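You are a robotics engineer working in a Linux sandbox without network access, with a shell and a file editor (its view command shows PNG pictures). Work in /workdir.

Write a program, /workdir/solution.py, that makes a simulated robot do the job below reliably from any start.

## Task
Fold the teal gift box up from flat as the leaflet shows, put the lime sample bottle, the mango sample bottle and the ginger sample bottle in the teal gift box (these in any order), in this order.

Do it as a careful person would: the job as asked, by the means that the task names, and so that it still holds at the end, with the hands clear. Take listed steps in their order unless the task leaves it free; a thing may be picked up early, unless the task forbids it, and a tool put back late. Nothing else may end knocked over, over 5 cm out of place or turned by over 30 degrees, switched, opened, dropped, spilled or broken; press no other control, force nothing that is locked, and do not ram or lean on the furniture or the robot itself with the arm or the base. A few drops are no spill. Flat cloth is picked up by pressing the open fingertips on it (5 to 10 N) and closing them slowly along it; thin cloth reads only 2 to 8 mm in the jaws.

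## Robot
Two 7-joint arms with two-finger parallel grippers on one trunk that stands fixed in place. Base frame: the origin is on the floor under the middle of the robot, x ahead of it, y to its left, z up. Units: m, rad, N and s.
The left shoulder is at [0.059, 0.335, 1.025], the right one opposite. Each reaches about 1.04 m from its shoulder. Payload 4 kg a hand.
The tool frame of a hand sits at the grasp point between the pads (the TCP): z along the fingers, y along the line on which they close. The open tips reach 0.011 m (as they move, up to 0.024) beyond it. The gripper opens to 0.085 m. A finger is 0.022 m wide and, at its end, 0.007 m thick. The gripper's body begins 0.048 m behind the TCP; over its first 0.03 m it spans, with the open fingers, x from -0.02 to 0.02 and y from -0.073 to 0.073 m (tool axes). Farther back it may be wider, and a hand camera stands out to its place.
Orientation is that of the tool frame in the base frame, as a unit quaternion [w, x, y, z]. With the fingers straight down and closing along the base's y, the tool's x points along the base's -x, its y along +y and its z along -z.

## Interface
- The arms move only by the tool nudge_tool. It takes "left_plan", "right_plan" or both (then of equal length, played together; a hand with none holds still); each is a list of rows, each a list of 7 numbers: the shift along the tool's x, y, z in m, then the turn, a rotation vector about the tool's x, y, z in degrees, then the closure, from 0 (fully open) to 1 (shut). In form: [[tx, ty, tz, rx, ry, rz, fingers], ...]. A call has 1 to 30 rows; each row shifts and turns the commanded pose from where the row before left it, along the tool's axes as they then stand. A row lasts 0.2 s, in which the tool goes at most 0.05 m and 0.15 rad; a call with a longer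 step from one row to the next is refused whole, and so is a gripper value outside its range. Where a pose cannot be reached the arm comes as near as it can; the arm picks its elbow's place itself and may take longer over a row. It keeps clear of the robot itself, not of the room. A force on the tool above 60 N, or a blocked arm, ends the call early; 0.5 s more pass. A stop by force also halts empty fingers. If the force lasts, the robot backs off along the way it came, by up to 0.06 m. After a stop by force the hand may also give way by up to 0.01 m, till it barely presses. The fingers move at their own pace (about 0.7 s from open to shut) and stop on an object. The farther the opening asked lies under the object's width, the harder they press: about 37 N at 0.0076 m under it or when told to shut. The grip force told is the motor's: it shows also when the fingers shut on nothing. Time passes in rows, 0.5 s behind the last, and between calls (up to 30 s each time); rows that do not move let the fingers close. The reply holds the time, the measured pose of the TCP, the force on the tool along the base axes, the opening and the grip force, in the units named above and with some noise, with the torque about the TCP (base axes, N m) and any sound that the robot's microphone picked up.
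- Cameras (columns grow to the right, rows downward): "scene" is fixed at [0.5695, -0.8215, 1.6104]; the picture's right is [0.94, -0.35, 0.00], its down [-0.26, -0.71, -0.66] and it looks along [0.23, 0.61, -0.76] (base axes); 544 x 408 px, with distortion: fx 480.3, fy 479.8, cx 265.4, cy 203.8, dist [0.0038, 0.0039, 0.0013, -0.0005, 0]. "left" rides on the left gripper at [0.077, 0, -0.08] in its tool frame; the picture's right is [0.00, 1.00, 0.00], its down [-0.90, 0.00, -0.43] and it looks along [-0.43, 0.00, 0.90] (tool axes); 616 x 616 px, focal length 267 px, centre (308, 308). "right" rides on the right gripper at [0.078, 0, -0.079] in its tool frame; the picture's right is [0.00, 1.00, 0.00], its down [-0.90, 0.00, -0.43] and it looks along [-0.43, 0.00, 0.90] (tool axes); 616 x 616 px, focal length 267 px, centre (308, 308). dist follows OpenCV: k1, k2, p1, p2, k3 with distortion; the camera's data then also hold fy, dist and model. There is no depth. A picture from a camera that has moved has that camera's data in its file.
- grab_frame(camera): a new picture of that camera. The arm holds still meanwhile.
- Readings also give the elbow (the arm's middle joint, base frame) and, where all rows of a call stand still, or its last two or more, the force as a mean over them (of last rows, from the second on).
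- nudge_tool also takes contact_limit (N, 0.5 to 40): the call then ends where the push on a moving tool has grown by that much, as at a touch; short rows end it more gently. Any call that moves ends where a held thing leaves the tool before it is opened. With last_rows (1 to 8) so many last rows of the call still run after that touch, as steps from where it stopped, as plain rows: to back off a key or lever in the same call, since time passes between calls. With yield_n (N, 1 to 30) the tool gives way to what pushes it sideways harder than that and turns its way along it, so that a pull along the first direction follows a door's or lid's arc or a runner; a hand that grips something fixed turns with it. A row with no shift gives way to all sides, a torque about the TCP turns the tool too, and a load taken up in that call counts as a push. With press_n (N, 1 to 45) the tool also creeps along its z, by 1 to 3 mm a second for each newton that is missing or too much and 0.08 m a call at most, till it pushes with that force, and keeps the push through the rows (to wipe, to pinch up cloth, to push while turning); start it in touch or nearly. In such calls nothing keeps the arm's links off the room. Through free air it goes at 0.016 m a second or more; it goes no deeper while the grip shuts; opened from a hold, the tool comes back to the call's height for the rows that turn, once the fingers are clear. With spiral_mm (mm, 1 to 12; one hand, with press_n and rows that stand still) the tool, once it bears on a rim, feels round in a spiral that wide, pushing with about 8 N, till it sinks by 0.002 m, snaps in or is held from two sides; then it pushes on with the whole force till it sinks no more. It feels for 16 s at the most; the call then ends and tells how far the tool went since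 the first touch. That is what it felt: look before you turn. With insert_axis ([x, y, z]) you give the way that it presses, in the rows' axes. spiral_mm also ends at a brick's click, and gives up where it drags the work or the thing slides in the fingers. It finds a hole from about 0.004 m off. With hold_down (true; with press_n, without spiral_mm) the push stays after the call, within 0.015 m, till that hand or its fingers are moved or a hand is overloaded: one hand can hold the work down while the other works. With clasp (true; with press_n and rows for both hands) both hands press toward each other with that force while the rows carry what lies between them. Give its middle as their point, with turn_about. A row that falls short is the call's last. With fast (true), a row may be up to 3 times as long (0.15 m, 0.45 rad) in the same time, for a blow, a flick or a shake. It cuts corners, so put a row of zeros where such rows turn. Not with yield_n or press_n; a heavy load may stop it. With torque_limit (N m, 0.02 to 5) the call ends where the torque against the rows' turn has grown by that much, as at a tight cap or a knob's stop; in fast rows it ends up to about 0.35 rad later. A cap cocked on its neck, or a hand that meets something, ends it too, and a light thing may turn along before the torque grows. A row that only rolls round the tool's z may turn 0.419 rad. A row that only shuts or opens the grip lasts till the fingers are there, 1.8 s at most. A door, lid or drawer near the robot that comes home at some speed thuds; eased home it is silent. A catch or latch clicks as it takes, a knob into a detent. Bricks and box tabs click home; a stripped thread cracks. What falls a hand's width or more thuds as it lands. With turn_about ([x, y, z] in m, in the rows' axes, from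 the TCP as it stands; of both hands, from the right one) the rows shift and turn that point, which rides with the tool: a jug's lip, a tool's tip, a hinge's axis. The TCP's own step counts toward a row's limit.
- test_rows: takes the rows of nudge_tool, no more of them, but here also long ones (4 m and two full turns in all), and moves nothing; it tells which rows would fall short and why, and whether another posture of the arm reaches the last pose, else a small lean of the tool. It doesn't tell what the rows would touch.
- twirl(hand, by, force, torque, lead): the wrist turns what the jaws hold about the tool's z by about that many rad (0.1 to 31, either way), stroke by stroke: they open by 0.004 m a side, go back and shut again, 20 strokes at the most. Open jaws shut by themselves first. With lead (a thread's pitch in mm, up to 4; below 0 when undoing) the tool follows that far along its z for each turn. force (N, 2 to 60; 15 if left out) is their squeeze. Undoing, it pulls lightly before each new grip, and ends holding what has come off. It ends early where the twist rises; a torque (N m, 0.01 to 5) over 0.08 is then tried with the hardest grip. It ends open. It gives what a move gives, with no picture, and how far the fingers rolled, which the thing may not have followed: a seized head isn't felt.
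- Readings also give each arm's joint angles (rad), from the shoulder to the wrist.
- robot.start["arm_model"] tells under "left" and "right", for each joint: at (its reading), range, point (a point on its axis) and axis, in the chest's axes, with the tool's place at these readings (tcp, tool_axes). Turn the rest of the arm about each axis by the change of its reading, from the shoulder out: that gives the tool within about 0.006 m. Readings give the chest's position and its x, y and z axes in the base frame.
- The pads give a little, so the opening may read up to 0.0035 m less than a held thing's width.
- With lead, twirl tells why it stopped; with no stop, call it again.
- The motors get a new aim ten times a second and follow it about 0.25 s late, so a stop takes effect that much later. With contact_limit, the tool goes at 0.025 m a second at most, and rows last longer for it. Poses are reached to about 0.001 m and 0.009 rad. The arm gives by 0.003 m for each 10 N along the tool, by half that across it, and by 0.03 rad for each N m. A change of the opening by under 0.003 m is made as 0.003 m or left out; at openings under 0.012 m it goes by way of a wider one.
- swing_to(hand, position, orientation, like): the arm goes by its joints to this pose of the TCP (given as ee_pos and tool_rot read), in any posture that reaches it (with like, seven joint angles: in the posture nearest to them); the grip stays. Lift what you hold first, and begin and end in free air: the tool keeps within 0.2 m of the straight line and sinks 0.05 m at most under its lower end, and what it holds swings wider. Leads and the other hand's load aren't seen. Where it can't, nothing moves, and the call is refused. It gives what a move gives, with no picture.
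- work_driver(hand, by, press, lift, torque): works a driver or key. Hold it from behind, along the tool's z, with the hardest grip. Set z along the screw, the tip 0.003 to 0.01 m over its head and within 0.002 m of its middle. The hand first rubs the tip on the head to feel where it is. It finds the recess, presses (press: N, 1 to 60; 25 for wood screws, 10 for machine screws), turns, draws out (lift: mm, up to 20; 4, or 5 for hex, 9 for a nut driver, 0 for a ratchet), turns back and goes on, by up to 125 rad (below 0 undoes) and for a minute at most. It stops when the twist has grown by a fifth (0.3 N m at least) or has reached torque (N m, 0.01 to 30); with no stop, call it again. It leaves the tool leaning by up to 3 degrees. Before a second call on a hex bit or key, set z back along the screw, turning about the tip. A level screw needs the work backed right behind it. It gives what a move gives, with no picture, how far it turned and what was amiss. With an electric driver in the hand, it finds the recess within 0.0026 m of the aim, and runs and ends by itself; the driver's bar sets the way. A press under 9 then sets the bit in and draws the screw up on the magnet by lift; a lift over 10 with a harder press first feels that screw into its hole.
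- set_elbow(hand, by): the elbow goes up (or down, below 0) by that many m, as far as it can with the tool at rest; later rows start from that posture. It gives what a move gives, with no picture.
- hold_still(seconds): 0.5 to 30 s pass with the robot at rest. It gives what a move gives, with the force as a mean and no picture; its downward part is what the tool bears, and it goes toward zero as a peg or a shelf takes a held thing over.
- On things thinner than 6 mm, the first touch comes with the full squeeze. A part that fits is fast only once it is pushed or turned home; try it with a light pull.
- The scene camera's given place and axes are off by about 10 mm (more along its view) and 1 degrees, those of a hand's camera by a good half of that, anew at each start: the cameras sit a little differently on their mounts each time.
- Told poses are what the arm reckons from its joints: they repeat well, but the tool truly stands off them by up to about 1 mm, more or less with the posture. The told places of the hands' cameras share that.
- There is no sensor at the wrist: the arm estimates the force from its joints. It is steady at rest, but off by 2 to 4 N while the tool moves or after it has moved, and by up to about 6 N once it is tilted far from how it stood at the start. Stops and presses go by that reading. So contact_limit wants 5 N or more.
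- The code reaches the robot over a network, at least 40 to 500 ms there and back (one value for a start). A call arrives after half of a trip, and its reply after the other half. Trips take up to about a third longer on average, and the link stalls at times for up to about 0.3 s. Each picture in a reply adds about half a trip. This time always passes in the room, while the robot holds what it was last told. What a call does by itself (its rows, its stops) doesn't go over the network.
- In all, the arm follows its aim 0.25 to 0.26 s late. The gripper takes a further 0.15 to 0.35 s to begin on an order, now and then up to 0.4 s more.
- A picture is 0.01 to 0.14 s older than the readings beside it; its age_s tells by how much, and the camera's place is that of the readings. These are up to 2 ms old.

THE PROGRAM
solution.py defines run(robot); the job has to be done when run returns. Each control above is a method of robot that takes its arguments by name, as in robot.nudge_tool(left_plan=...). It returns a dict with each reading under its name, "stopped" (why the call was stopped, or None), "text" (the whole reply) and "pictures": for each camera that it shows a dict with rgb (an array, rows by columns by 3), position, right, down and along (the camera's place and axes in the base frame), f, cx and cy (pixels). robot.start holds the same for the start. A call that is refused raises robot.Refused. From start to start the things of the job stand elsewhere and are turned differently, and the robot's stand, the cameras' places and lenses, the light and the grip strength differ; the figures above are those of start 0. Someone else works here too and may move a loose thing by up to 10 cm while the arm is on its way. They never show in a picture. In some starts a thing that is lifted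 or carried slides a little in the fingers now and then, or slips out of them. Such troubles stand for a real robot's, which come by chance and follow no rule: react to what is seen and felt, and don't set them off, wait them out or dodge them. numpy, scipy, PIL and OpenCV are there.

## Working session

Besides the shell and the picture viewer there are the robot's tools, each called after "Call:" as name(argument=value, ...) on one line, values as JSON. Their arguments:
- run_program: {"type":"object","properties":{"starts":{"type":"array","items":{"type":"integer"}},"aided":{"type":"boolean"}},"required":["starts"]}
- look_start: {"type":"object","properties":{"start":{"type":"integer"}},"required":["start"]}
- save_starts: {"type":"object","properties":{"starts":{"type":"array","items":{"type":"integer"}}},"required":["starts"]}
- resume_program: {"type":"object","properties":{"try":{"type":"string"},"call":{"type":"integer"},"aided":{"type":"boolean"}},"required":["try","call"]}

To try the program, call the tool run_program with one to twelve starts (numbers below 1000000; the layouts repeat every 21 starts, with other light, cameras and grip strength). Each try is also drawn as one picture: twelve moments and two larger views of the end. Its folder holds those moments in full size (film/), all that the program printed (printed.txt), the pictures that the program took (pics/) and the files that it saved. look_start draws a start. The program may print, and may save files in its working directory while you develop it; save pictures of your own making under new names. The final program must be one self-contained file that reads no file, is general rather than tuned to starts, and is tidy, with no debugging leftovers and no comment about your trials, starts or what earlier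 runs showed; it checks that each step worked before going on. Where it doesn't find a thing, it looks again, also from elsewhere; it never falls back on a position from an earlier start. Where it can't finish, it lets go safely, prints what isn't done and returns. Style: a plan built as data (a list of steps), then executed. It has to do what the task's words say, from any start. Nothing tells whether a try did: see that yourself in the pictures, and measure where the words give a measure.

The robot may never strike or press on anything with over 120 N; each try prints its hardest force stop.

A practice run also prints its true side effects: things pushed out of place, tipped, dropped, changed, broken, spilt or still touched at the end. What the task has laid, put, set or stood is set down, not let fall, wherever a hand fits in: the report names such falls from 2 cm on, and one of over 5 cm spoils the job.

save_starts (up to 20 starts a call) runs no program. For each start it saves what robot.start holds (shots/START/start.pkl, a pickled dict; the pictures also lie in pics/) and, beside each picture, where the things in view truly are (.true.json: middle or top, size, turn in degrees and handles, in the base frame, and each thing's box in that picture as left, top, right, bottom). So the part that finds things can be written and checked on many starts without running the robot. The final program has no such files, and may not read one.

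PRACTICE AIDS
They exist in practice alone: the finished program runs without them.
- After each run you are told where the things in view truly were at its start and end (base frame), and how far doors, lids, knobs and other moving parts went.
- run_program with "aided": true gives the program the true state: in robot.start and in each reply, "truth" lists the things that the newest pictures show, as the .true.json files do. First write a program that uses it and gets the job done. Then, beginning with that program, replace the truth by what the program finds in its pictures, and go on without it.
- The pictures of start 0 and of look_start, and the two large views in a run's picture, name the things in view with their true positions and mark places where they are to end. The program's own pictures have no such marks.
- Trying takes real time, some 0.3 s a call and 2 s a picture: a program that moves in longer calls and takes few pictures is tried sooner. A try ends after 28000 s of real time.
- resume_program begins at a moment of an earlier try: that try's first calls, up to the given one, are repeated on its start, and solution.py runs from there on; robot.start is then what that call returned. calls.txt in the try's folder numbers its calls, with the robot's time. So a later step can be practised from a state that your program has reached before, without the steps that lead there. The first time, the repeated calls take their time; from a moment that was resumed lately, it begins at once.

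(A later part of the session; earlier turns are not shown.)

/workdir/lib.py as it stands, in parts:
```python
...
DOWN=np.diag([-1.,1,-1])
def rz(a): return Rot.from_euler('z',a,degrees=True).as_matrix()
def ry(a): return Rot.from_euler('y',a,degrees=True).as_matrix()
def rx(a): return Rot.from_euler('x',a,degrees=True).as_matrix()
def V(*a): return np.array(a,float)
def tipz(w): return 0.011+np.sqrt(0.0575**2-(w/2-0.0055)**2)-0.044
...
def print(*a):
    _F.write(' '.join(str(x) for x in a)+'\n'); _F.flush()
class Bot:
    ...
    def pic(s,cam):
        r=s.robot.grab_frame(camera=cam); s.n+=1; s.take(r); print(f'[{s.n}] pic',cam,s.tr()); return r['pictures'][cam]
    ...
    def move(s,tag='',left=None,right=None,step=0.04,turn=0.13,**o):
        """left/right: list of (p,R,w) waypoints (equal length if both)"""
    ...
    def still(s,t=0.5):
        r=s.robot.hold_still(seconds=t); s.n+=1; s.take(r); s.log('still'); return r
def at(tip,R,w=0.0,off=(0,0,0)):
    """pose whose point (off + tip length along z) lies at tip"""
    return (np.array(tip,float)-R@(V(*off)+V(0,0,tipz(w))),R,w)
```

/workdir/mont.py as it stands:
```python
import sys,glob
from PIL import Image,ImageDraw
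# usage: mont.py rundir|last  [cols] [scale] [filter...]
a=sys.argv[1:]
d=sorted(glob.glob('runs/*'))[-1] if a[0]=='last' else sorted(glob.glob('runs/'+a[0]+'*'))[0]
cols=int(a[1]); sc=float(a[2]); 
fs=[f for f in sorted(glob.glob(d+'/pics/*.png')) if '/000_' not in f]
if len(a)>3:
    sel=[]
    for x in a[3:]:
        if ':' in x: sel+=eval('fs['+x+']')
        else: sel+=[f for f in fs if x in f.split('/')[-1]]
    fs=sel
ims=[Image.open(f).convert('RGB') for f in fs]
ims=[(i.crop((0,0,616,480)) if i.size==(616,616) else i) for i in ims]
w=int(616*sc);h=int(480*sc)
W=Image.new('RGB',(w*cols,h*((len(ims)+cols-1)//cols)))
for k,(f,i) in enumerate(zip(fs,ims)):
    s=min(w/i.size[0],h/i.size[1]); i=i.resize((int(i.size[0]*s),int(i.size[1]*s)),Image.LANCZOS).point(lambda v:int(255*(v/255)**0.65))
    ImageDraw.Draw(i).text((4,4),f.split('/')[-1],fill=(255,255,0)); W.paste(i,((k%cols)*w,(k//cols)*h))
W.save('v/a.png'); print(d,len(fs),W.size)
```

View /workdir/v/a.png

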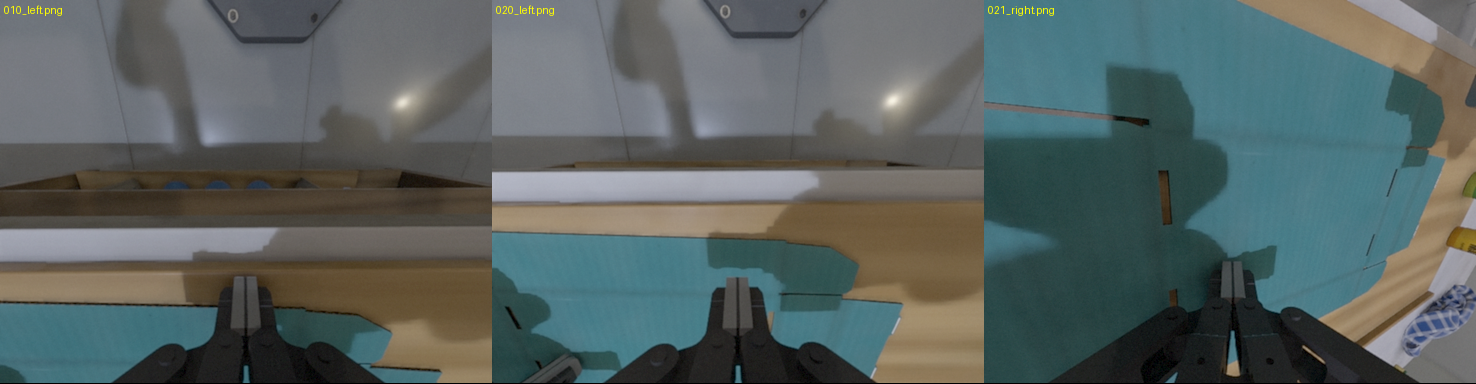

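```bash
cd /workdir; cat > solution.py <<'E'
import sys; sys.path.insert(0,'/workdir')
from lib import *
def run(robot):
    b=Bot(robot)
    C=V(0.675,-0.165,0.722)
    Rh=rx(35)@DOWN
    Rw=rx(-15)@DOWN
    b.move('hover',right=at(C+V(0.04,0.0,0.02),Rh,0),left=at(C+V(-0.125,0.0,0.05),Rw,0))
    b.move('touch',right=at(C+V(0.04,0.0,-0.01),Rh,0),step=0.003,contact_limit=6)
    p,R=b.cmd['right']
    b.move('down',right=(p+V(0,0,-0.008),R,0))
    b.move('wdown',left=at(C+V(-0.125,0.0,0.01),Rw,0))
    b.move('wtouch',left=at(C+V(-0.125,0.0,-0.01),Rw,0),step=0.002,contact_limit=5)
    p,R=b.cmd['left']; print('tip z',(p+R[:,2]*tipz(0))[2])
    b.move('wup',left=(p+V(0,0,0.001),R,0))
    b.move('wedge',left=(p+V(0.012,0,0.001),R,0),step=0.001,contact_limit=5)
    p,R=b.cmd['left']; print('edge',p[0]+0.011-C[0])
    L=0.048
    for a in (5,10,20,30,40,50,60):
        a_=np.radians(a)
        b.move(f'a{a}',left=(p+V(L*(1-np.cos(a_))+0.001,0,L*np.sin(a_)),R,0),step=0.003)
    b.pic('left');b.pic('right')
E
```

```text
(no output)
```

Call:
run_program(starts=[0], aided=true)

```text
start 0: the program ran to its end; ended at 30 s after 16 calls; force stops 0; side effects: gift tray is still touched; picture: runs/005_start0/film.png
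truly, at the start (base frame, m): teal gift box middle [0.675, -0.165, 0.723], turned -90.0 degrees; lime sample bottle middle [0.672, 0.194, 0.768], turned -5.0 degrees; teal gift box inside top [0.679, -0.165, 0.725], turned -90.0 degrees; mango sample bottle middle [0.768, 0.238, 0.768], turned 52.0 degrees; ginger sample bottle middle [0.791, -0.437, 0.768], turned 42.0 degrees; teal gift box front wall middle [0.589, -0.165, 0.723], turned to 0.0 degrees (shut 90.0, open 0.0); teal gift box right front ear middle [0.591, -0.302, 0.723], turned to 0.0 degrees (shut 90.0, open 0.0); teal gift box right outer wall middle [0.675, -0.303, 0.723], turned to 0.0 degrees (shut 90.0, open 0.0); teal gift box right wall top middle [0.675, -0.33, 0.723], turned to 0.0 degrees (shut 90.0, open 0.0); teal gift box right inner wall middle [0.675, -0.357, 0.723], turned to 0.0 degrees (shut 90.0, open 0.0); teal gift box left front ear middle [0.591, -0.028, 0.723], turned to 0.0 degrees (shut 90.0, open 0.0); teal gift box left inner wall middle [0.675, 0.026, 0.723], turned to 0.0 degrees (shut 90.0, open 0.0); bamboo board middle [0.73, -0.165, 0.722], turned -90.0 degrees; teal gift box left outer wall middle [0.675, -0.028, 0.723], turned to 0.0 degrees (shut 90.0, open 0.0); teal gift box left wall top middle [0.675, 0.0, 0.723], turned to 0.0 degrees (shut 90.0, open 0.0); teal gift box back wall middle [0.761, -0.165, 0.723], turned to 0.0 degrees (shut 90.0, open 0.0)
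truly, at the end (base frame, m): teal gift box middle [0.682, -0.165, 0.723], turned -90.0 degrees; lime sample bottle middle [0.672, 0.194, 0.768], turned -5.0 degrees; teal gift box inside top [0.686, -0.165, 0.725], turned -90.0 degrees; mango sample bottle middle [0.768, 0.238, 0.768], turned 52.0 degrees; ginger sample bottle middle [0.791, -0.437, 0.768], turned 42.0 degrees; bamboo board middle [0.73, -0.165, 0.722], turned -90.0 degrees; teal gift box back wall middle [0.768, -0.165, 0.724], turned to 0.0 degrees (shut 90.0, open 0.0); teal gift box front wall middle [0.597, -0.165, 0.724], turned to 0.6 degrees (shut 90.0, open 0.0); teal gift box right outer wall middle [0.682, -0.302, 0.723], turned to 0.0 degrees (shut 90.0, open 0.0); teal gift box right back ear middle [0.766, -0.302, 0.724], turned to 0.0 degrees (shut 90.0, open 0.0); teal gift box left front ear middle [0.598, -0.028, 0.724], turned to 0.0 degrees (shut 90.0, open 0.0); teal gift box left outer wall middle [0.683, -0.027, 0.723], turned to 0.0 degrees (shut 90.0, open 0.0); teal gift box right front ear middle [0.598, -0.301, 0.724], turned to 0.0 degrees (shut 90.0, open 0.0); teal gift box right wall top middle [0.682, -0.33, 0.723], turned to -0.0 degrees (shut 90.0, open 0.0); teal gift box left back ear middle [0.767, -0.028, 0.724], turned to 0.0 degrees (shut 90.0, open 0.0); teal gift box left wall top middle [0.683, 0.0, 0.724], turned to -0.0 degrees (shut 90.0, open 0.0)
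truly, parts that move: teal gift box front wall turns from 90 (shut) to 0 (open) degrees: 0 at the start, 0 to 0.6 on the way, 0.6 at the end; teal gift box right front ear turns from 90 (shut) to 0 (open) degrees: 0 at the start, 0 to 0 on the way, 0 at the end; teal gift box right outer wall turns from 90 (shut) to 0 (open) degrees: 0 at the start, 0 to 0 on the way, 0 at the end; teal gift box right wall top turns from 90 (shut) to 0 (open) degrees: 0 at the start, 0 to 0 on the way, -0 at the end; teal gift box right inner wall turns from 90 (shut) to 0 (open) degrees: 0 at the start, 0 to 0 on the way, 0 at the end; teal gift box left front ear turns from 90 (shut) to 0 (open) degrees: 0 at the start, 0 to 0 on the way, 0 at the end; teal gift box left inner wall turns from 90 (shut) to 0 (open) degrees: 0 at the start, 0 to 0 on the way, 0 at the end; teal gift box left outer wall turns from 90 (shut) to 0 (open) degrees: 0 at the start, 0 to 0 on the way, 0 at the end
```

```bash
cd /workdir; ./lg; python3 mont.py last 3 0.8
```

```text
10:58:27
runs/005_start0
[1] 3.9 hover: L e(-0.5,0.0,-0.2;0.2) F[-0.6, -1.5, 1.7] w0.0 R e(0.1,1.0,0.6;0.2) F[0.6, -0.1, 1.8] w0.0  | (675,-165,723 y0 t0) 
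[2] 6.5 touch: R e(0.3,1.7,15.0;0.3) F[-1.3, -0.2, 2.1] w0.0 stopped in row 8 (right hand): touch | (675,-165,723 y0 t0) 
[3] 7.6 down: R e(0.3,0.3,6.9;0.4) F[-5.0, -1.5, 10.3] w0.0  | (675,-165,723 y0 t0) 
[4] 9.4 wdown: L e(-0.2,-0.5,1.1;0.2) F[0.4, 0.7, 1.5] w0.0  | (675,-165,723 y0 t0) 
[5] 11.8 wtouch: L e(-0.1,-0.2,10.5;0.2) F[-2.1, 1.9, 1.9] w0.0 stopped in row 7 (left hand): touch | (675,-165,723 y0 t0) 
tip z 0.72248209446879
[6] 13.7 wup: L e(-0.1,-0.2,-0.8;0.0) F[-1.7, -0.2, 0.9] w0.0  | (675,-165,723 y0 t0) 
[7] 17.0 wedge: L e(-1.2,0.3,-0.4;0.1) F[-4.7, -0.3, 1.8] w0.0  | (681,-165,723 y0 t0) 
edge -0.10209999999999997
[8] 19.0 a5: L e(-1.1,-0.1,-1.2;0.0) F[-0.8, 1.1, 1.0] w0.0  | (682,-165,723 y0 t0) F=1 
[9] 21.1 a10: L e(-0.5,0.5,-0.8;0.0) F[-0.7, -0.5, 1.0] w0.0  | (682,-165,723 y0 t0) F=1 
[10] 22.6 a20: L e(-0.2,0.2,-0.6;0.1) F[-1.4, -0.8, -1.9] w0.0  | (682,-165,723 y0 t0) F=1 
[11] 24.1 a30: L e(-0.0,0.2,-1.1;0.1) F[0.3, 0.2, -1.1] w0.0  | (682,-165,723 y0 t0) F=1 
[12] 25.6 a40: L e(-0.1,-0.1,-1.0;0.1) F[0.8, -0.9, -0.9] w0.0  | (682,-165,723 y0 t0) F=1 
[13] 27.1 a50: L e(-0.2,0.2,-1.2;0.1) F[-0.4, -0.4, -0.1] w0.0  | (682,-165,723 y0 t0) F=1 
[14] 28.6 a60: L e(-0.7,0.0,-1.6;0.1) F[1.3, -0.5, -0.9] w0.0  | (682,-165,723 y0 t0) F=1 
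[15] pic left (682,-165,723 y0 t0) F=1 
[16] pic right (682,-165,723 y0 t0) F=1 
runs/005_start0 2 (1476, 384)
```

```bash
cd /workdir; cat > solution.py <<'E'
import sys; sys.path.insert(0,'/workdir')
from lib import *
def run(robot):
    b=Bot(robot)
    C=V(0.675,-0.165,0.722)
    Rh=rx(30)@DOWN
    Rw=rx(-15)@DOWN
    b.move('hover',right=at(C+V(0.045,0.0,0.02),Rh,0),left=at(C+V(-0.125,0.0,0.01),Rw,0))
    b.move('touch',right=at(C+V(0.045,0.0,-0.01),Rh,0),step=0.003,contact_limit=6)
    p,R=b.cmd['right']
    b.move('down',right=(p+V(0,0,-0.018),R,0))
    b.move('wtouch',left=at(C+V(-0.125,0.0,-0.01),Rw,0),step=0.002,contact_limit=5)
    p,R=b.cmd['left']; print('tip z',(p+R[:,2]*tipz(0))[2])
    b.move('wedge',left=(p+V(0.009,0,0.000),R,0),step=0.001)
    b.still()
    p,R=b.cmd['left']; print('edge',p[0]+0.011-C[0])
    L=0.048
    for a in (3,6,10,20,30,40,50,60):
        a_=np.radians(a)
        b.move(f'a{a}',left=(p+V(L*(1-np.cos(a_))+min(a,10)*0.0003,0,L*np.sin(a_)),R,0),step=0.003)
    b.still()
    b.pic('left');b.pic('right')
E
```

```text
(no output)
```

Call:
run_program(starts=[0], aided=true)

```text
start 0: the program ran to its end; ended at 29 s after 17 calls; force stops 0; side effects: gift tray is still touched; picture: runs/006_start0/film.png
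truly, at the start (base frame, m): teal gift box middle [0.675, -0.165, 0.723], turned -90.0 degrees; lime sample bottle middle [0.672, 0.194, 0.768], turned -5.0 degrees; teal gift box inside top [0.679, -0.165, 0.725], turned -90.0 degrees; mango sample bottle middle [0.768, 0.238, 0.768], turned 52.0 degrees; ginger sample bottle middle [0.791, -0.437, 0.768], turned 42.0 degrees; teal gift box front wall middle [0.589, -0.165, 0.723], turned to 0.0 degrees (shut 90.0, open 0.0); teal gift box right front ear middle [0.591, -0.302, 0.723], turned to 0.0 degrees (shut 90.0, open 0.0); teal gift box right outer wall middle [0.675, -0.303, 0.723], turned to 0.0 degrees (shut 90.0, open 0.0); teal gift box right wall top middle [0.675, -0.33, 0.723], turned to 0.0 degrees (shut 90.0, open 0.0); teal gift box right inner wall middle [0.675, -0.357, 0.723], turned to 0.0 degrees (shut 90.0, open 0.0); teal gift box left front ear middle [0.591, -0.028, 0.723], turned to 0.0 degrees (shut 90.0, open 0.0); teal gift box left inner wall middle [0.675, 0.026, 0.723], turned to 0.0 degrees (shut 90.0, open 0.0); bamboo board middle [0.73, -0.165, 0.722], turned -90.0 degrees; teal gift box left outer wall middle [0.675, -0.028, 0.723], turned to 0.0 degrees (shut 90.0, open 0.0); teal gift box left wall top middle [0.675, 0.0, 0.723], turned to 0.0 degrees (shut 90.0, open 0.0); teal gift box back wall middle [0.761, -0.165, 0.723], turned to 0.0 degrees (shut 90.0, open 0.0)
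truly, at the end (base frame, m): teal gift box middle [0.682, -0.165, 0.723], turned -90.0 degrees; lime sample bottle middle [0.672, 0.194, 0.768], turned -5.0 degrees; teal gift box inside top [0.686, -0.165, 0.725], turned -90.0 degrees; mango sample bottle middle [0.768, 0.238, 0.768], turned 52.0 degrees; ginger sample bottle middle [0.791, -0.437, 0.768], turned 42.0 degrees; bamboo board middle [0.73, -0.165, 0.722], turned -90.0 degrees; teal gift box back wall middle [0.768, -0.165, 0.724], turned to 1.1 degrees (shut 90.0, open 0.0); teal gift box front wall middle [0.597, -0.164, 0.724], turned to 1.0 degrees (shut 90.0, open 0.0); teal gift box right outer wall middle [0.681, -0.302, 0.724], turned to 0.0 degrees (shut 90.0, open 0.0); teal gift box right back ear middle [0.766, -0.302, 0.724], turned to 0.0 degrees (shut 90.0, open 0.0); teal gift box left front ear middle [0.599, -0.027, 0.724], turned to 0.0 degrees (shut 90.0, open 0.0); teal gift box right front ear middle [0.597, -0.301, 0.724], turned to -0.0 degrees (shut 90.0, open 0.0); teal gift box left outer wall middle [0.683, -0.027, 0.724], turned to 0.0 degrees (shut 90.0, open 0.0); teal gift box left back ear middle [0.767, -0.028, 0.724], turned to 0.0 degrees (shut 90.0, open 0.0); teal gift box right wall top middle [0.681, -0.33, 0.724], turned to -0.0 degrees (shut 90.0, open 0.0); teal gift box left wall top middle [0.683, 0.0, 0.724], turned to -0.0 degrees (shut 90.0, open 0.0)
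truly, parts that move: teal gift box front wall turns from 90 (shut) to 0 (open) degrees: 0 at the start, 0 to 1.4 on the way, 1 at the end; teal gift box right front ear turns from 90 (shut) to 0 (open) degrees: 0 at the start, 0 to 0 on the way, -0 at the end; teal gift box right outer wall turns from 90 (shut) to 0 (open) degrees: 0 at the start, 0 to 0 on the way, 0 at the end; teal gift box right wall top turns from 90 (shut) to 0 (open) degrees: 0 at the start, 0 to 0 on the way, -0 at the end; teal gift box right inner wall turns from 90 (shut) to 0 (open) degrees: 0 at the start, 0 to 0 on the way, 0 at the end; teal gift box left front ear turns from 90 (shut) to 0 (open) degrees: 0 at the start, 0 to 0 on the way, 0 at the end; teal gift box left inner wall turns from 90 (shut) to 0 (open) degrees: 0 at the start, 0 to 0 on the way, 0 at the end; teal gift box left outer wall turns from 90 (shut) to 0 (open) degrees: 0 at the start, 0 to 0 on the way, 0 at the end
```

```bash
cd /workdir; ./lg; python3 mont.py last 3 0.8
```

```text
11:01:40
runs/006_start0
[1] 3.9 hover: L e(0.7,0.7,1.2;0.1) F[-0.4, 0.3, 1.0] w0.0 R e(-0.3,0.4,-0.2;0.3) F[-0.1, -0.2, 0.9] w0.0  | (675,-165,723 y0 t0) 
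[2] 6.4 touch: R e(0.2,0.7,14.7;0.3) F[-1.7, 0.7, 2.2] w0.0 stopped in row 8 (right hand): touch | (675,-165,723 y0 t0) 
[3] 7.5 down: R e(0.7,0.1,16.3;0.5) F[-10.3, -3.0, 23.2] w0.0  | (676,-165,723 y0 t0) 
[4] 9.9 wtouch: L e(0.3,0.6,10.6;0.1) F[-0.9, 0.6, 4.7] w0.0 stopped in row 7 (left hand): touch | (676,-165,723 y0 t0) 
tip z 0.7225961181712292
[5] 12.6 wedge: L e(-1.5,-0.6,-0.1;0.3) F[-2.8, -1.0, 2.9] w0.0  | (678,-165,723 y0 t0) 
[6] 14.0 still: L e(-1.5,-0.6,-0.1;0.3) F[-2.8, -1.4, 2.7] w0.0 R e(1.6,-0.4,17.6;0.7) F[-0.6, 0.2, 3.2] w0.0  | (678,-165,723 y0 t0) 
edge -0.10470000000000002
[7] 15.1 a3: L e(-1.4,0.1,-1.8;0.3) F[-3.1, -0.5, -0.6] w0.0  | (679,-165,724 y0 t0) 
[8] 16.3 a6: L e(-0.8,-0.1,-1.5;0.3) F[-3.1, 0.4, -1.7] w0.0  | (681,-165,724 y0 t0) F=1 
[9] 17.6 a10: L e(-1.6,-0.2,-1.3;0.4) F[-3.0, -0.3, -2.9] w0.0  | (681,-165,725 y0 t1) F=1 B=1 
[10] 19.9 a20: L e(-1.1,-0.9,-1.5;0.1) F[1.1, 0.9, -0.1] w0.0  | (682,-165,723 y0 t0) F=1 B=1 
[11] 21.4 a30: L e(0.2,-1.2,-1.2;0.0) F[1.9, 0.7, 2.1] w0.0  | (682,-165,723 y0 t0) F=1 B=1 
[12] 23.0 a40: L e(-0.7,-1.1,-1.5;0.0) F[-1.6, 0.5, -0.7] w0.0  | (682,-165,723 y0 t0) F=1 B=1 
[13] 24.6 a50: L e(-0.7,-1.2,-1.5;0.0) F[-1.8, -1.2, 0.1] w0.0  | (682,-165,723 y0 t0) F=1 B=1 
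[14] 26.3 a60: L e(-0.9,-1.6,-2.1;0.2) F[0.2, 0.1, 0.5] w0.0  | (682,-165,723 y0 t0) F=1 B=1 
[15] 27.7 still: L e(-0.7,-1.5,-1.8;0.1) F[0.0, 0.1, 0.4] w0.0 R e(2.0,-0.7,17.5;0.7) F[-0.8, 0.4, 2.6] w0.0  | (682,-165,723 y0 t0) F=1 B=1 
[16] pic left (682,-165,723 y0 t0) F=1 B=1 
[17] pic right (682,-165,723 y0 t0) F=1 B=1 
runs/006_start0 2 (1476, 384)
```

```bash
cd /workdir; cat > solution.py <<'E'
import sys; sys.path.insert(0,'/workdir')
from lib import *
def run(robot):
    b=Bot(robot)
    C=V(0.675,-0.165,0.722)
    Rh=rx(25)@DOWN
    Rw=rx(-20)@DOWN
    b.move('hover',right=at(C+V(0.035,0.0,0.015),Rh,0),left=at(C+V(-0.125,0.0,0.01),Rw,0))
    b.move('wtouch',left=at(C+V(-0.125,0.0,-0.01),Rw,0),step=0.002,contact_limit=5)
    p,R=b.cmd['left']; print('tip z',(p+R[:,2]*tipz(0))[2])
    b.move('press',right=[(*b.cmd['right'],0)]*8,press_n=20,hold_down=True)
    b.still()
    b.move('wedge',left=(p+V(0.010,0,0.000),R,0),step=0.002)
    b.still()
    p,R=b.cmd['left']; print('edge',p[0]+0.011-C[0])
    L=0.048
    for a in (3,6,10,20,30,40,50,60):
        a_=np.radians(a)
        b.move(f'a{a}',left=(p+V(L*(1-np.cos(a_))+min(a,10)*0.0002,0,L*np.sin(a_)),R,0),step=0.003)
    b.still()
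    b.pic('right')
E
```

```text
(no output)
```

Call:
run_program(starts=[0], aided=true)

```text
start 0: the program ran to its end; ended at 26 s after 16 calls; force stops 0; side effects: gift tray is still touched; picture: runs/007_start0/film.png
truly, at the start (base frame, m): teal gift box middle [0.675, -0.165, 0.723], turned -90.0 degrees; lime sample bottle middle [0.672, 0.194, 0.768], turned -5.0 degrees; teal gift box inside top [0.679, -0.165, 0.725], turned -90.0 degrees; mango sample bottle middle [0.768, 0.238, 0.768], turned 52.0 degrees; ginger sample bottle middle [0.791, -0.437, 0.768], turned 42.0 degrees; teal gift box front wall middle [0.589, -0.165, 0.723], turned to 0.0 degrees (shut 90.0, open 0.0); teal gift box right front ear middle [0.591, -0.302, 0.723], turned to 0.0 degrees (shut 90.0, open 0.0); teal gift box right outer wall middle [0.675, -0.303, 0.723], turned to 0.0 degrees (shut 90.0, open 0.0); teal gift box right wall top middle [0.675, -0.33, 0.723], turned to 0.0 degrees (shut 90.0, open 0.0); teal gift box right inner wall middle [0.675, -0.357, 0.723], turned to 0.0 degrees (shut 90.0, open 0.0); teal gift box left front ear middle [0.591, -0.028, 0.723], turned to 0.0 degrees (shut 90.0, open 0.0); teal gift box left inner wall middle [0.675, 0.026, 0.723], turned to 0.0 degrees (shut 90.0, open 0.0); bamboo board middle [0.73, -0.165, 0.722], turned -90.0 degrees; teal gift box left outer wall middle [0.675, -0.028, 0.723], turned to 0.0 degrees (shut 90.0, open 0.0); teal gift box left wall top middle [0.675, 0.0, 0.723], turned to 0.0 degrees (shut 90.0, open 0.0); teal gift box back wall middle [0.761, -0.165, 0.723], turned to 0.0 degrees (shut 90.0, open 0.0)
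truly, at the end (base frame, m): teal gift box middle [0.678, -0.161, 0.723], turned -90.0 degrees; lime sample bottle middle [0.672, 0.194, 0.768], turned -5.0 degrees; teal gift box inside top [0.682, -0.161, 0.725], turned -90.0 degrees; mango sample bottle middle [0.768, 0.238, 0.768], turned 52.0 degrees; ginger sample bottle middle [0.791, -0.437, 0.768], turned 42.0 degrees; bamboo board middle [0.73, -0.165, 0.722], turned -90.0 degrees; teal gift box back wall middle [0.764, -0.161, 0.724], turned to 0.1 degrees (shut 90.0, open 0.0); teal gift box front wall middle [0.593, -0.161, 0.724], turned to 0.7 degrees (shut 90.0, open 0.0); teal gift box right outer wall middle [0.678, -0.299, 0.723], turned to 0.0 degrees (shut 90.0, open 0.0); teal gift box right back ear middle [0.763, -0.298, 0.724], turned to 0.0 degrees (shut 90.0, open 0.0); teal gift box left outer wall middle [0.678, -0.024, 0.723], turned to 0.0 degrees (shut 90.0, open 0.0); teal gift box left front ear middle [0.594, -0.024, 0.724], turned to 0.0 degrees (shut 90.0, open 0.0); teal gift box left back ear middle [0.763, -0.024, 0.724], turned to 0.0 degrees (shut 90.0, open 0.0); teal gift box right front ear middle [0.594, -0.298, 0.724], turned to 0.0 degrees (shut 90.0, open 0.0); teal gift box right wall top middle [0.678, -0.326, 0.724], turned to -0.0 degrees (shut 90.0, open 0.0); teal gift box left wall top middle [0.678, 0.004, 0.724], turned to -0.0 degrees (shut 90.0, open 0.0)
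truly, parts that move: teal gift box front wall turns from 90 (shut) to 0 (open) degrees: 0 at the start, 0 to 4.2 on the way, 0.7 at the end; teal gift box right front ear turns from 90 (shut) to 0 (open) degrees: 0 at the start, 0 to 0 on the way, 0 at the end; teal gift box right outer wall turns from 90 (shut) to 0 (open) degrees: 0 at the start, 0 to 0 on the way, 0 at the end; teal gift box right wall top turns from 90 (shut) to 0 (open) degrees: 0 at the start, 0 to 0 on the way, -0 at the end; teal gift box right inner wall turns from 90 (shut) to 0 (open) degrees: 0 at the start, 0 to 0 on the way, 0 at the end; teal gift box left front ear turns from 90 (shut) to 0 (open) degrees: 0 at the start, 0 to 0 on the way, 0 at the end; teal gift box left inner wall turns from 90 (shut) to 0 (open) degrees: 0 at the start, 0 to 0 on the way, 0 at the end; teal gift box left outer wall turns from 90 (shut) to 0 (open) degrees: 0 at the start, 0 to 0 on the way, 0 at the end
```

```bash
cd /workdir; ./lg; python3 mont.py last 3 0.8
```

```text
11:04:40
runs/007_start0
[1] 3.2 hover: L e(-0.3,-0.1,-0.8;0.2) F[-1.0, -0.4, 1.7] w0.0 R e(0.2,1.0,0.3;0.3) F[0.0, -0.5, -1.1] w0.0  | (675,-165,723 y0 t0) 
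[2] 5.4 wtouch: L e(-0.2,0.0,11.1;0.2) F[0.4, 0.8, 1.7] w0.0 stopped in row 6 (left hand): touch | (675,-165,723 y0 t0) 
tip z 0.7231305181434144
[3] 7.9 press: R e(2.8,8.7,-12.1;0.7) F[-5.7, -8.8, 16.8] w0.0  | (677,-163,723 y0 t0) 
[4] 9.3 still: L e(-0.3,-0.2,0.2;0.1) F[0.7, 0.5, 1.2] w0.0 R e(0.0,0.1,0.0;0.0) F[-5.5, -8.8, 16.8] w0.0  | (677,-163,723 y0 t0) 
[5] 11.2 wedge: L e(-2.8,-0.2,-0.2;0.3) F[-5.1, 1.8, 0.9] w0.0  | (677,-162,723 y0 t0) 
[6] 12.6 still: L e(-2.7,-0.1,-0.2;0.3) F[-5.1, 1.8, 1.2] w0.0 R e(0.4,0.4,0.0;0.2) F[-4.9, -7.9, 17.8] w0.0  | (677,-162,723 y0 t0) 
edge -0.10420000000000007
[7] 13.7 a3: L e(-3.1,-0.2,-1.8;0.4) F[-5.0, 1.0, -0.1] w0.0  | (678,-162,723 y0 t0) F=1 
[8] 14.8 a6: L e(-3.7,-0.4,-1.2;0.3) F[-5.6, 0.1, -1.2] w0.0  | (678,-162,723 y0 t0) F=2 
[9] 16.1 a10: L e(-4.3,-0.2,-2.4;0.6) F[-6.6, 0.5, -2.3] w0.0  | (678,-162,723 y0 t0) F=4 
[10] 17.7 a20: L e(-1.0,-0.1,0.8;0.1) F[-0.1, -0.6, -2.1] w0.0  | (678,-162,723 y0 t0) F=1 
[11] 19.2 a30: L e(-0.8,-0.4,0.1;0.0) F[-0.4, 1.7, -0.2] w0.0  | (678,-161,723 y0 t0) F=1 
[12] 20.7 a40: L e(-0.6,-0.2,0.3;0.1) F[0.5, 0.3, -1.3] w0.0  | (678,-161,723 y0 t0) F=1 
[13] 22.2 a50: L e(-0.0,-0.8,0.1;0.1) F[-0.8, 0.6, 0.4] w0.0  | (678,-161,723 y0 t0) F=1 
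[14] 23.7 a60: L e(-0.6,-0.2,-0.1;0.0) F[-1.2, -0.4, 0.2] w0.0  | (678,-161,723 y0 t0) F=1 
[15] 25.2 still: L e(-0.5,-0.1,0.2;0.1) F[-1.1, -0.5, 0.4] w0.0 R e(1.4,1.6,0.0;0.3) F[-3.3, -7.0, 17.3] w0.0  | (678,-161,723 y0 t0) F=1 
[16] pic right (678,-161,723 y0 t0) F=1 
runs/007_start0 1 (1476, 384)
```

```bash
cd /workdir; cat > solution.py <<'E'
import sys; sys.path.insert(0,'/workdir')
from lib import *
def run(robot):
    b=Bot(robot)
    C=V(0.675,-0.165,0.722)
    Rh=rx(25)@DOWN
    Rw=rx(-20)@DOWN
    b.move('hover',right=at(C+V(0.035,-0.003,0.012),Rh,0),left=at(C+V(-0.125,0.0,0.01),Rw,0))
    b.move('wtouch',left=at(C+V(-0.125,0.0,-0.01),Rw,0),step=0.002,contact_limit=5)
    p,R=b.cmd['left']; print('tip z',(p+R[:,2]*tipz(0))[2])
    b.move('press',right=[(*b.cmd['right'],0)]*8,press_n=35,hold_down=True,insert_axis=[float(x) for x in Rh.T@V(0,0,-1)])
    b.move('wedge',left=(p+V(0.018,0,-0.001),R,0),step=0.004)
    L=0.048
    p=p+V(0.007,0,0)
    for aa in ((4,8),(12,16),(20,25),(30,35),(40,45),(50,55,60)):
        W=[]
        for a in aa:
            a_=np.radians(a)
            W.append((p+V(L-(L-0.011)*np.cos(a_),0,(L-0.011)*np.sin(a_)+min(a/8,1)*0.003),R,0))
        b.move(f'a{a}',left=W,step=0.01)
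    p=b.cmd['left'][0]
    b.move('off',left=(p+V(-0.03,0,0.03),R,0))
    b.still(2)
    b.pic('right')
E
```

```text
(no output)
```

Call:
run_program(starts=[0], aided=true)

```text
start 0: the program ran to its end; ended at 25 s after 13 calls; force stops 0; side effects: gift tray is still touched; picture: runs/008_start0/film.png
truly, at the start (base frame, m): teal gift box middle [0.675, -0.165, 0.723], turned -90.0 degrees; lime sample bottle middle [0.672, 0.194, 0.768], turned -5.0 degrees; teal gift box inside top [0.679, -0.165, 0.725], turned -90.0 degrees; mango sample bottle middle [0.768, 0.238, 0.768], turned 52.0 degrees; ginger sample bottle middle [0.791, -0.437, 0.768], turned 42.0 degrees; teal gift box front wall middle [0.589, -0.165, 0.723], turned to 0.0 degrees (shut 90.0, open 0.0); teal gift box right front ear middle [0.591, -0.302, 0.723], turned to 0.0 degrees (shut 90.0, open 0.0); teal gift box right outer wall middle [0.675, -0.303, 0.723], turned to 0.0 degrees (shut 90.0, open 0.0); teal gift box right wall top middle [0.675, -0.33, 0.723], turned to 0.0 degrees (shut 90.0, open 0.0); teal gift box right inner wall middle [0.675, -0.357, 0.723], turned to 0.0 degrees (shut 90.0, open 0.0); teal gift box left front ear middle [0.591, -0.028, 0.723], turned to 0.0 degrees (shut 90.0, open 0.0); teal gift box left inner wall middle [0.675, 0.026, 0.723], turned to 0.0 degrees (shut 90.0, open 0.0); bamboo board middle [0.73, -0.165, 0.722], turned -90.0 degrees; teal gift box left outer wall middle [0.675, -0.028, 0.723], turned to 0.0 degrees (shut 90.0, open 0.0); teal gift box left wall top middle [0.675, 0.0, 0.723], turned to 0.0 degrees (shut 90.0, open 0.0); teal gift box back wall middle [0.761, -0.165, 0.723], turned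 to 0.0 degrees (shut 90.0, open 0.0)
truly, at the end (base frame, m): teal gift box middle [0.681, -0.165, 0.723], turned -90.0 degrees; lime sample bottle middle [0.672, 0.194, 0.768], turned -5.0 degrees; teal gift box inside top [0.685, -0.165, 0.725], turned -90.0 degrees; mango sample bottle middle [0.768, 0.238, 0.768], turned 52.0 degrees; ginger sample bottle middle [0.791, -0.437, 0.768], turned 42.0 degrees; bamboo board middle [0.73, -0.165, 0.722], turned -90.0 degrees; teal gift box back wall middle [0.766, -0.164, 0.724], turned to 0.1 degrees (shut 90.0, open 0.0); teal gift box front wall middle [0.595, -0.165, 0.724], turned to 0.9 degrees (shut 90.0, open 0.0); teal gift box right outer wall middle [0.681, -0.302, 0.724], turned to 0.2 degrees (shut 90.0, open 0.0); teal gift box right back ear middle [0.765, -0.301, 0.724], turned to 0.1 degrees (shut 90.0, open 0.0); teal gift box left outer wall middle [0.68, -0.027, 0.723], turned to 0.0 degrees (shut 90.0, open 0.0); teal gift box right wall top middle [0.681, -0.329, 0.724], turned to -0.0 degrees (shut 90.0, open 0.0); teal gift box left back ear middle [0.765, -0.028, 0.724], turned to 0.0 degrees (shut 90.0, open 0.0); teal gift box left front ear middle [0.596, -0.028, 0.724], turned to 0.0 degrees (shut 90.0, open 0.0); teal gift box right front ear middle [0.597, -0.302, 0.724], turned to 0.1 degrees (shut 90.0, open 0.0); teal gift box left wall top middle [0.68, 0.0, 0.724], turned to -0.0 degrees (shut 90.0, open 0.0)
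truly, parts that move: teal gift box front wall turns from 90 (shut) to 0 (open) degrees: 0 at the start, 0 to 1 on the way, 0.9 at the end; teal gift box right front ear turns from 90 (shut) to 0 (open) degrees: 0 at the start, 0 to 0.1 on the way, 0.1 at the end; teal gift box right outer wall turns from 90 (shut) to 0 (open) degrees: 0 at the start, 0 to 0.2 on the way, 0.2 at the end; teal gift box right wall top turns from 90 (shut) to 0 (open) degrees: 0 at the start, 0 to 0 on the way, -0 at the end; teal gift box right inner wall turns from 90 (shut) to 0 (open) degrees: 0 at the start, 0 to 0 on the way, 0 at the end; teal gift box left front ear turns from 90 (shut) to 0 (open) degrees: 0 at the start, 0 to 0 on the way, 0 at the end; teal gift box left inner wall turns from 90 (shut) to 0 (open) degrees: 0 at the start, 0 to 0 on the way, 0 at the end; teal gift box left outer wall turns from 90 (shut) to 0 (open) degrees: 0 at the start, 0 to 0 on the way, 0 at the end
```

```bash
cd /workdir; ./lg; python3 mont.py last 3 0.8
```

```text
11:07:29
runs/008_start0
[1] 3.2 hover: L e(-0.2,-0.1,-0.8;0.2) F[-0.9, -0.3, 1.6] w0.0 R e(0.3,0.5,-0.2;0.3) F[-0.5, -0.6, -0.6] w0.0  | (675,-165,723 y0 t0) 
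[2] 5.4 wtouch: L e(-0.2,0.1,11.1;0.3) F[0.4, 0.6, 1.8] w0.0 stopped in row 6 (left hand): touch | (675,-165,723 y0 t0) 
tip z 0.7231306590895975
[3] 7.9 press: R e(0.9,0.4,-9.5;0.8) F[-12.2, -5.2, 34.2] w0.0  | (676,-165,723 y0 t0) 
[4] 9.8 wedge: L e(-7.9,-1.4,1.2;0.9) F[-8.3, 2.0, 5.1] w0.0  | (680,-165,723 y0 t0) 
[5] 11.9 a8: L e(-1.1,-0.1,-0.7;0.1) F[0.7, -0.2, 1.6] w0.0  | (680,-165,723 y0 t0) F=1 
[6] 13.3 a16: L e(-0.9,-1.2,-1.3;0.1) F[-2.1, 0.2, -0.8] w0.0  | (680,-165,723 y0 t0) F=1 
[7] 15.4 a25: L e(0.2,0.3,0.1;0.1) F[-0.4, 1.4, -1.4] w0.0  | (680,-165,723 y0 t0) F=1 
[8] 16.7 a35: L e(-0.1,-0.2,0.3;0.1) F[0.0, 0.1, 0.4] w0.0  | (680,-165,723 y0 t0) F=1 
[9] 18.0 a45: L e(-0.3,0.6,-0.9;0.0) F[-2.0, -0.8, 0.8] w0.0  | (680,-165,723 y0 t0) F=1 
[10] 19.5 a60: L e(-0.3,0.5,-0.8;0.0) F[-0.5, 0.6, -0.1] w0.0  | (680,-165,723 y0 t0) F=1 
[11] 20.9 off: L e(0.0,0.1,-0.7;0.1) F[2.2, 1.5, 0.8] w0.0  | (680,-165,723 y0 t0) F=1 
[12] 23.8 still: L e(0.1,0.0,-1.1;0.0) F[2.1, 1.4, 1.1] w0.0 R e(4.1,0.2,0.0;0.6) F[-5.9, -2.0, 34.1] w0.0  | (681,-165,723 y0 t0) F=1 
[13] pic right (681,-165,723 y0 t0) F=1 
runs/008_start0 1 (1476, 384)
```

```bash
cd /workdir; pip list 2>/dev/null | head -30; cat > solution.py <<'E'
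import sys; sys.path.insert(0,'/workdir')
from lib import *
def run(robot):
    b=Bot(robot)
    C=V(0.675,-0.165,0.722)
    Rh=rx(30)@DOWN
    Rw=rz(-30)@ry(-60)@rz(180)@DOWN
    b.move('pre',left=[(V(0.45,0.1,0.95),rz(90)@DOWN,0),(V(0.45,0.1,0.95),rz(179)@DOWN,0)],right=at(C+V(0.03,-0.0,0.012),Rh,0))
    ax=[float(x) for x in Rh.T@V(0,0,-1)]
    b.move('press',right=[(*b.cmd['right'],0)]*5,press_n=8,insert_axis=ax)
    p,R=b.cmd['right']
    b.move('drag',right=(p+V(-0.04,0,-0.005),R,0),step=0.008)
    b.move('press',right=[(*b.cmd['right'],0)]*5,press_n=25,hold_down=True,insert_axis=ax)
    C=V(*b.T['teal gift box']['centre']); C[2]=0.722
    b.move('w',left=[at(C+V(-0.16,0.03,0.05),Rw,0,(0.011,0,0)),at(C+V(-0.13,0.03,-0.006),Rw,0,(0.011,0,0))])
    b.pic('left')
    H=C+V(-0.0615,0.03,0.0015)
    def arc(a,r=0.04,t=0.005):
        a=np.radians(a); return H+V(-r*np.cos(a)-t*np.sin(a),0,r*np.sin(a)-t*np.cos(a))
    def go(tag,aa): b.move(tag,left=[at(arc(a),Rw,0,(0.011,0,0)) for a in aa],step=0.01)
    go('0',[-3])
    for a in (5,10,15,20,30): go(str(a),[a])
    go('back',[20,10,0])
    for a in (30,45,60): go(str(a),[a-15,a])
    go('back',[45,30,15,0])
    go('75',[15,30,45,60,75]); go('90',[90]); 
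    go('back',[75,60,45,30,15])
    b.still(5)
    b.pic('left')
E
```

```text
(no output)
```

Call:
run_program(starts=[0], aided=true)

```text
start 0: the program ran to its end; ended at 45 s after 22 calls; force stops 0; side effects: gift tray is still touched; gift tray front is still touched; picture: runs/009_start0/film.png
truly, at the start (base frame, m): teal gift box middle [0.675, -0.165, 0.723], turned -90.0 degrees; lime sample bottle middle [0.672, 0.194, 0.768], turned -5.0 degrees; teal gift box inside top [0.679, -0.165, 0.725], turned -90.0 degrees; mango sample bottle middle [0.768, 0.238, 0.768], turned 52.0 degrees; ginger sample bottle middle [0.791, -0.437, 0.768], turned 42.0 degrees; teal gift box front wall middle [0.589, -0.165, 0.723], turned to 0.0 degrees (shut 90.0, open 0.0); teal gift box right front ear middle [0.591, -0.302, 0.723], turned to 0.0 degrees (shut 90.0, open 0.0); teal gift box right outer wall middle [0.675, -0.303, 0.723], turned to 0.0 degrees (shut 90.0, open 0.0); teal gift box right wall top middle [0.675, -0.33, 0.723], turned to 0.0 degrees (shut 90.0, open 0.0); teal gift box right inner wall middle [0.675, -0.357, 0.723], turned to 0.0 degrees (shut 90.0, open 0.0); teal gift box left front ear middle [0.591, -0.028, 0.723], turned to 0.0 degrees (shut 90.0, open 0.0); teal gift box left inner wall middle [0.675, 0.026, 0.723], turned to 0.0 degrees (shut 90.0, open 0.0); bamboo board middle [0.73, -0.165, 0.722], turned -90.0 degrees; teal gift box left outer wall middle [0.675, -0.028, 0.723], turned to 0.0 degrees (shut 90.0, open 0.0); teal gift box left wall top middle [0.675, 0.0, 0.723], turned to 0.0 degrees (shut 90.0, open 0.0); teal gift box back wall middle [0.761, -0.165, 0.723], turned to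 0.0 degrees (shut 90.0, open 0.0)
truly, at the end (base frame, m): teal gift box middle [0.656, -0.163, 0.723], turned -92.0 degrees; lime sample bottle middle [0.672, 0.194, 0.768], turned -5.0 degrees; teal gift box inside top [0.66, -0.163, 0.725], turned -92.0 degrees; mango sample bottle middle [0.768, 0.238, 0.768], turned 52.0 degrees; ginger sample bottle middle [0.791, -0.437, 0.768], turned 42.0 degrees; teal gift box front wall middle [0.57, -0.16, 0.723], turned to -0.2 degrees (shut 90.0, open 0.0); bamboo board middle [0.73, -0.165, 0.722], turned -90.0 degrees; teal gift box back wall middle [0.741, -0.165, 0.724], turned to 0.1 degrees (shut 90.0, open 0.0); teal gift box left front ear middle [0.575, -0.023, 0.724], turned to 0.9 degrees (shut 90.0, open 0.0); teal gift box right outer wall middle [0.651, -0.3, 0.724], turned to 0.1 degrees (shut 90.0, open 0.0); teal gift box right back ear middle [0.736, -0.302, 0.724], turned to 0.0 degrees (shut 90.0, open 0.0); teal gift box left outer wall middle [0.66, -0.025, 0.724], turned to 0.1 degrees (shut 90.0, open 0.0); teal gift box right wall top middle [0.651, -0.328, 0.724], turned to -0.0 degrees (shut 90.0, open 0.0); teal gift box right front ear middle [0.567, -0.297, 0.724], turned to 0.5 degrees (shut 90.0, open 0.0); teal gift box left back ear middle [0.744, -0.029, 0.724], turned to 0.0 degrees (shut 90.0, open 0.0); teal gift box left wall top middle [0.661, 0.002, 0.724], turned to -0.0 degrees (shut 90.0, open 0.0)
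truly, parts that move: teal gift box front wall turns from 90 (shut) to 0 (open) degrees: 0 at the start, -0.3 to 0.2 on the way, -0.2 at the end; teal gift box right front ear turns from 90 (shut) to 0 (open) degrees: 0 at the start, 0 to 0.5 on the way, 0.5 at the end; teal gift box right outer wall turns from 90 (shut) to 0 (open) degrees: 0 at the start, 0 to 0.1 on the way, 0.1 at the end; teal gift box right wall top turns from 90 (shut) to 0 (open) degrees: 0 at the start, 0 to 0 on the way, -0 at the end; teal gift box right inner wall turns from 90 (shut) to 0 (open) degrees: 0 at the start, 0 to 0 on the way, -0 at the end; teal gift box left front ear turns from 90 (shut) to 0 (open) degrees: 0 at the start, 0 to 0.9 on the way, 0.9 at the end; teal gift box left inner wall turns from 90 (shut) to 0 (open) degrees: 0 at the start, 0 to 0 on the way, 0 at the end; teal gift box left outer wall turns from 90 (shut) to 0 (open) degrees: 0 at the start, 0 to 0.1 on the way, 0.1 at the end
```

```bash
cd /workdir; ./lg; python3 mont.py last 3 0.8
```

```text
11:11:47
runs/009_start0
[1] 5.8 pre: L e(-0.2,-0.7,-0.3;0.1) F[0.4, 1.8, 1.5] w0.0 R e(-0.2,0.4,-0.5;0.1) F[0.7, 0.3, 1.4] w0.0  | (675,-165,723 y0 t0) 
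[2] 7.7 press: R e(-0.1,0.5,-7.8;0.2) F[-1.9, -0.1, 5.0] w0.0  | (675,-165,723 y0 t0) 
[3] 9.8 drag: R e(5.3,-0.3,4.5;0.8) F[6.4, -0.4, 9.9] w0.0  | (654,-163,723 y-1 t0) 
[4] 11.7 press: R e(5.3,-0.4,3.8;1.0) F[0.9, -1.9, 25.9] w0.0  | (654,-163,723 y-1 t0) 
[5] 15.1 w: L e(-0.6,-0.7,-0.1;0.2) F[-0.2, 3.2, -0.2] w0.0  | (654,-163,723 y-1 t0) 
[6] pic left (654,-163,723 y-1 t0) 
[7] 17.2 0: L e(-20.8,0.3,-0.3;0.9) F[-38.1, 10.6, 10.9] w0.0  | (654,-163,723 y-1 t0) 
[8] 18.3 5: L e(-20.2,0.2,-5.6;1.6) F[-33.7, 7.8, 3.0] w0.0  | (654,-163,723 y-1 t0) 
[9] 19.4 10: L e(-18.3,-1.3,-5.4;1.7) F[-28.4, 6.9, 0.1] w0.0  | (654,-163,723 y-1 t0) 
[10] 20.5 15: L e(-16.7,-2.5,-4.9;1.7) F[-23.9, 4.1, -0.3] w0.0  | (654,-163,723 y-1 t0) 
[11] 21.7 20: L e(-15.1,-3.1,-4.2;1.6) F[-21.9, 3.8, -1.1] w0.0  | (654,-163,723 y-1 t0) 
[12] 22.8 30: L e(-0.8,-0.0,1.6;0.1) F[-3.3, 3.3, 0.7] w0.0  | (656,-163,723 y-2 t0) 
[13] 24.3 back: L e(-3.8,-3.0,10.0;1.1) F[-8.6, 4.3, 17.2] w0.0  | (656,-163,723 y-2 t0) 
[14] 26.0 30: L e(-2.3,-1.3,-0.8;0.3) F[-3.1, 1.9, -1.0] w0.0  | (656,-163,723 y-2 t0) 
[15] 27.5 45: L e(0.3,-0.6,0.5;0.1) F[-0.6, 1.9, -1.9] w0.0  | (656,-163,723 y-2 t0) 
[16] 29.1 60: L e(0.4,-0.2,0.3;0.1) F[0.2, 2.1, -1.3] w0.0  | (656,-163,723 y-2 t0) 
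[17] 31.6 back: L e(3.7,-0.5,23.6;2.6) F[-3.9, 7.6, 33.9] w0.0  | (656,-163,723 y-2 t0) lfe=1 
[18] 34.5 75: L e(-0.3,-0.3,-0.2;0.2) F[-0.4, 1.9, -1.6] w0.0  | (656,-163,723 y-2 t0) lfe=1 
[19] 35.8 90: L e(-0.4,-0.2,-0.1;0.1) F[-0.9, 2.3, 0.2] w0.0  | (656,-163,723 y-2 t0) lfe=1 
[20] 38.7 back: L e(4.2,-0.4,13.5;1.7) F[4.1, 4.7, 19.4] w0.0  | (656,-163,723 y-2 t0) lfe=1 
[21] 44.6 still: L e(4.1,-0.4,13.5;1.7) F[4.3, 4.6, 19.3] w0.0 R e(0.5,0.1,0.0;0.3) F[2.9, -2.0, 24.6] w0.0  | (656,-163,723 y-2 t0) lfe=1 
[22] pic left (656,-163,723 y-2 t0) lfe=1 
runs/009_start0 2 (1476, 384)
```

View /workdir/v/a.png

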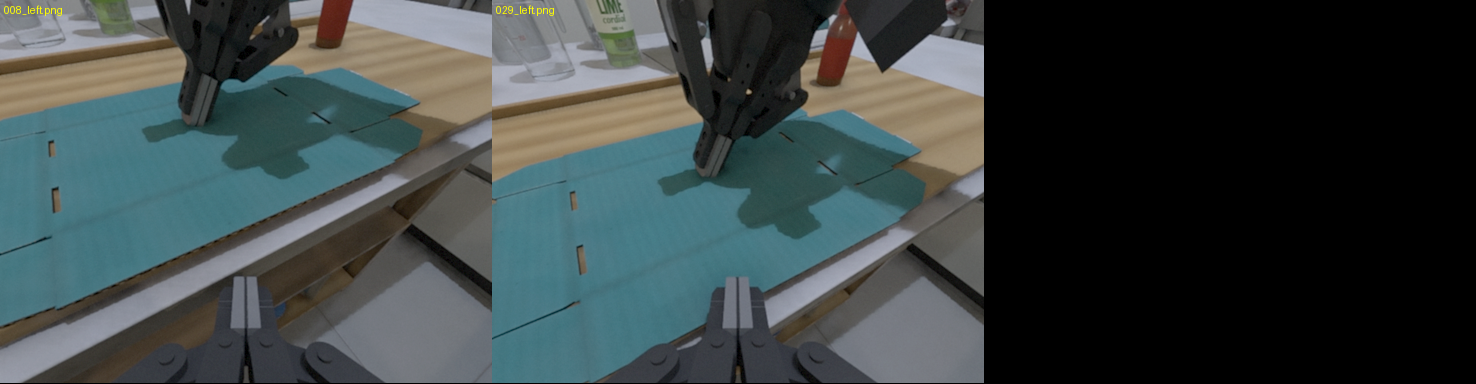

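```bash
cd /workdir; cat > solution.py <<'E'
import sys; sys.path.insert(0,'/workdir')
from lib import *
def run(robot):
    b=Bot(robot)
    C=V(0.675,-0.165,0.722)
    Rh=rx(30)@DOWN
    Rp=ry(-20)@DOWN
    Rw=ry(-60)@rz(180)@DOWN
    b.move('pre',left=[(V(0.45,0.1,0.95),rz(90)@DOWN,0),(V(0.45,0.1,0.95),rz(179)@DOWN,0)],right=at(C+V(0.125,0.0,0.012),Rp,0.085,(0.011,0,0)))
    b.move('touch',right=at(C+V(0.125,0.0,-0.012),Rp,0.085,(0.011,0,0)),step=0.002,contact_limit=5)
    p,R=b.cmd['right']; print('z',(p+R@V(0.011,0,tipz(0.085))))
    b.move('push',right=(p+V(-0.07,0,0.0005),R,0.085),step=0.008)
    C=V(*b.T['teal gift box']['centre']); C[2]=0.722
    b.move('tohold',right=[(p+V(-0.06,0,0.03),R,0),at(C+V(0.02,-0.02,0.012),Rh,0)])
    ax=[float(x) for x in Rh.T@V(0,0,-1)]
    b.move('press',right=[(*b.cmd['right'],0)]*5,press_n=25,hold_down=True,insert_axis=ax)
    C=V(*b.T['teal gift box']['centre']); C[2]=0.722
    b.move('w',left=[at(C+V(-0.16,0.03,0.05),Rw,0,(0.011,0,0)),at(C+V(-0.13,0.03,-0.006),Rw,0,(0.011,0,0))])
    b.pic('left')
    H=C+V(-0.0615,0.03,0.0015)
    def arc(a,r=0.04,t=0.005):
        a=np.radians(a); return H+V(-r*np.cos(a)-t*np.sin(a),0,r*np.sin(a)-t*np.cos(a))
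    def go(tag,aa): b.move(tag,left=[at(arc(a),Rw,0,(0.011,0,0)) for a in aa],step=0.01)
    go('0',[-3])
    for a in (5,10,15,20,30): go(str(a),[a])
    go('back',[20,10,0])
    for a in (30,45,60): go(str(a),[a-15,a])
    go('back',[45,30,15,0])
    go('75',[15,30,45,60,75]); go('90',[90]); 
    go('back',[75,60,45,30,15])
    b.still(5)
    b.pic('left')
E
```

```text
(no output)
```

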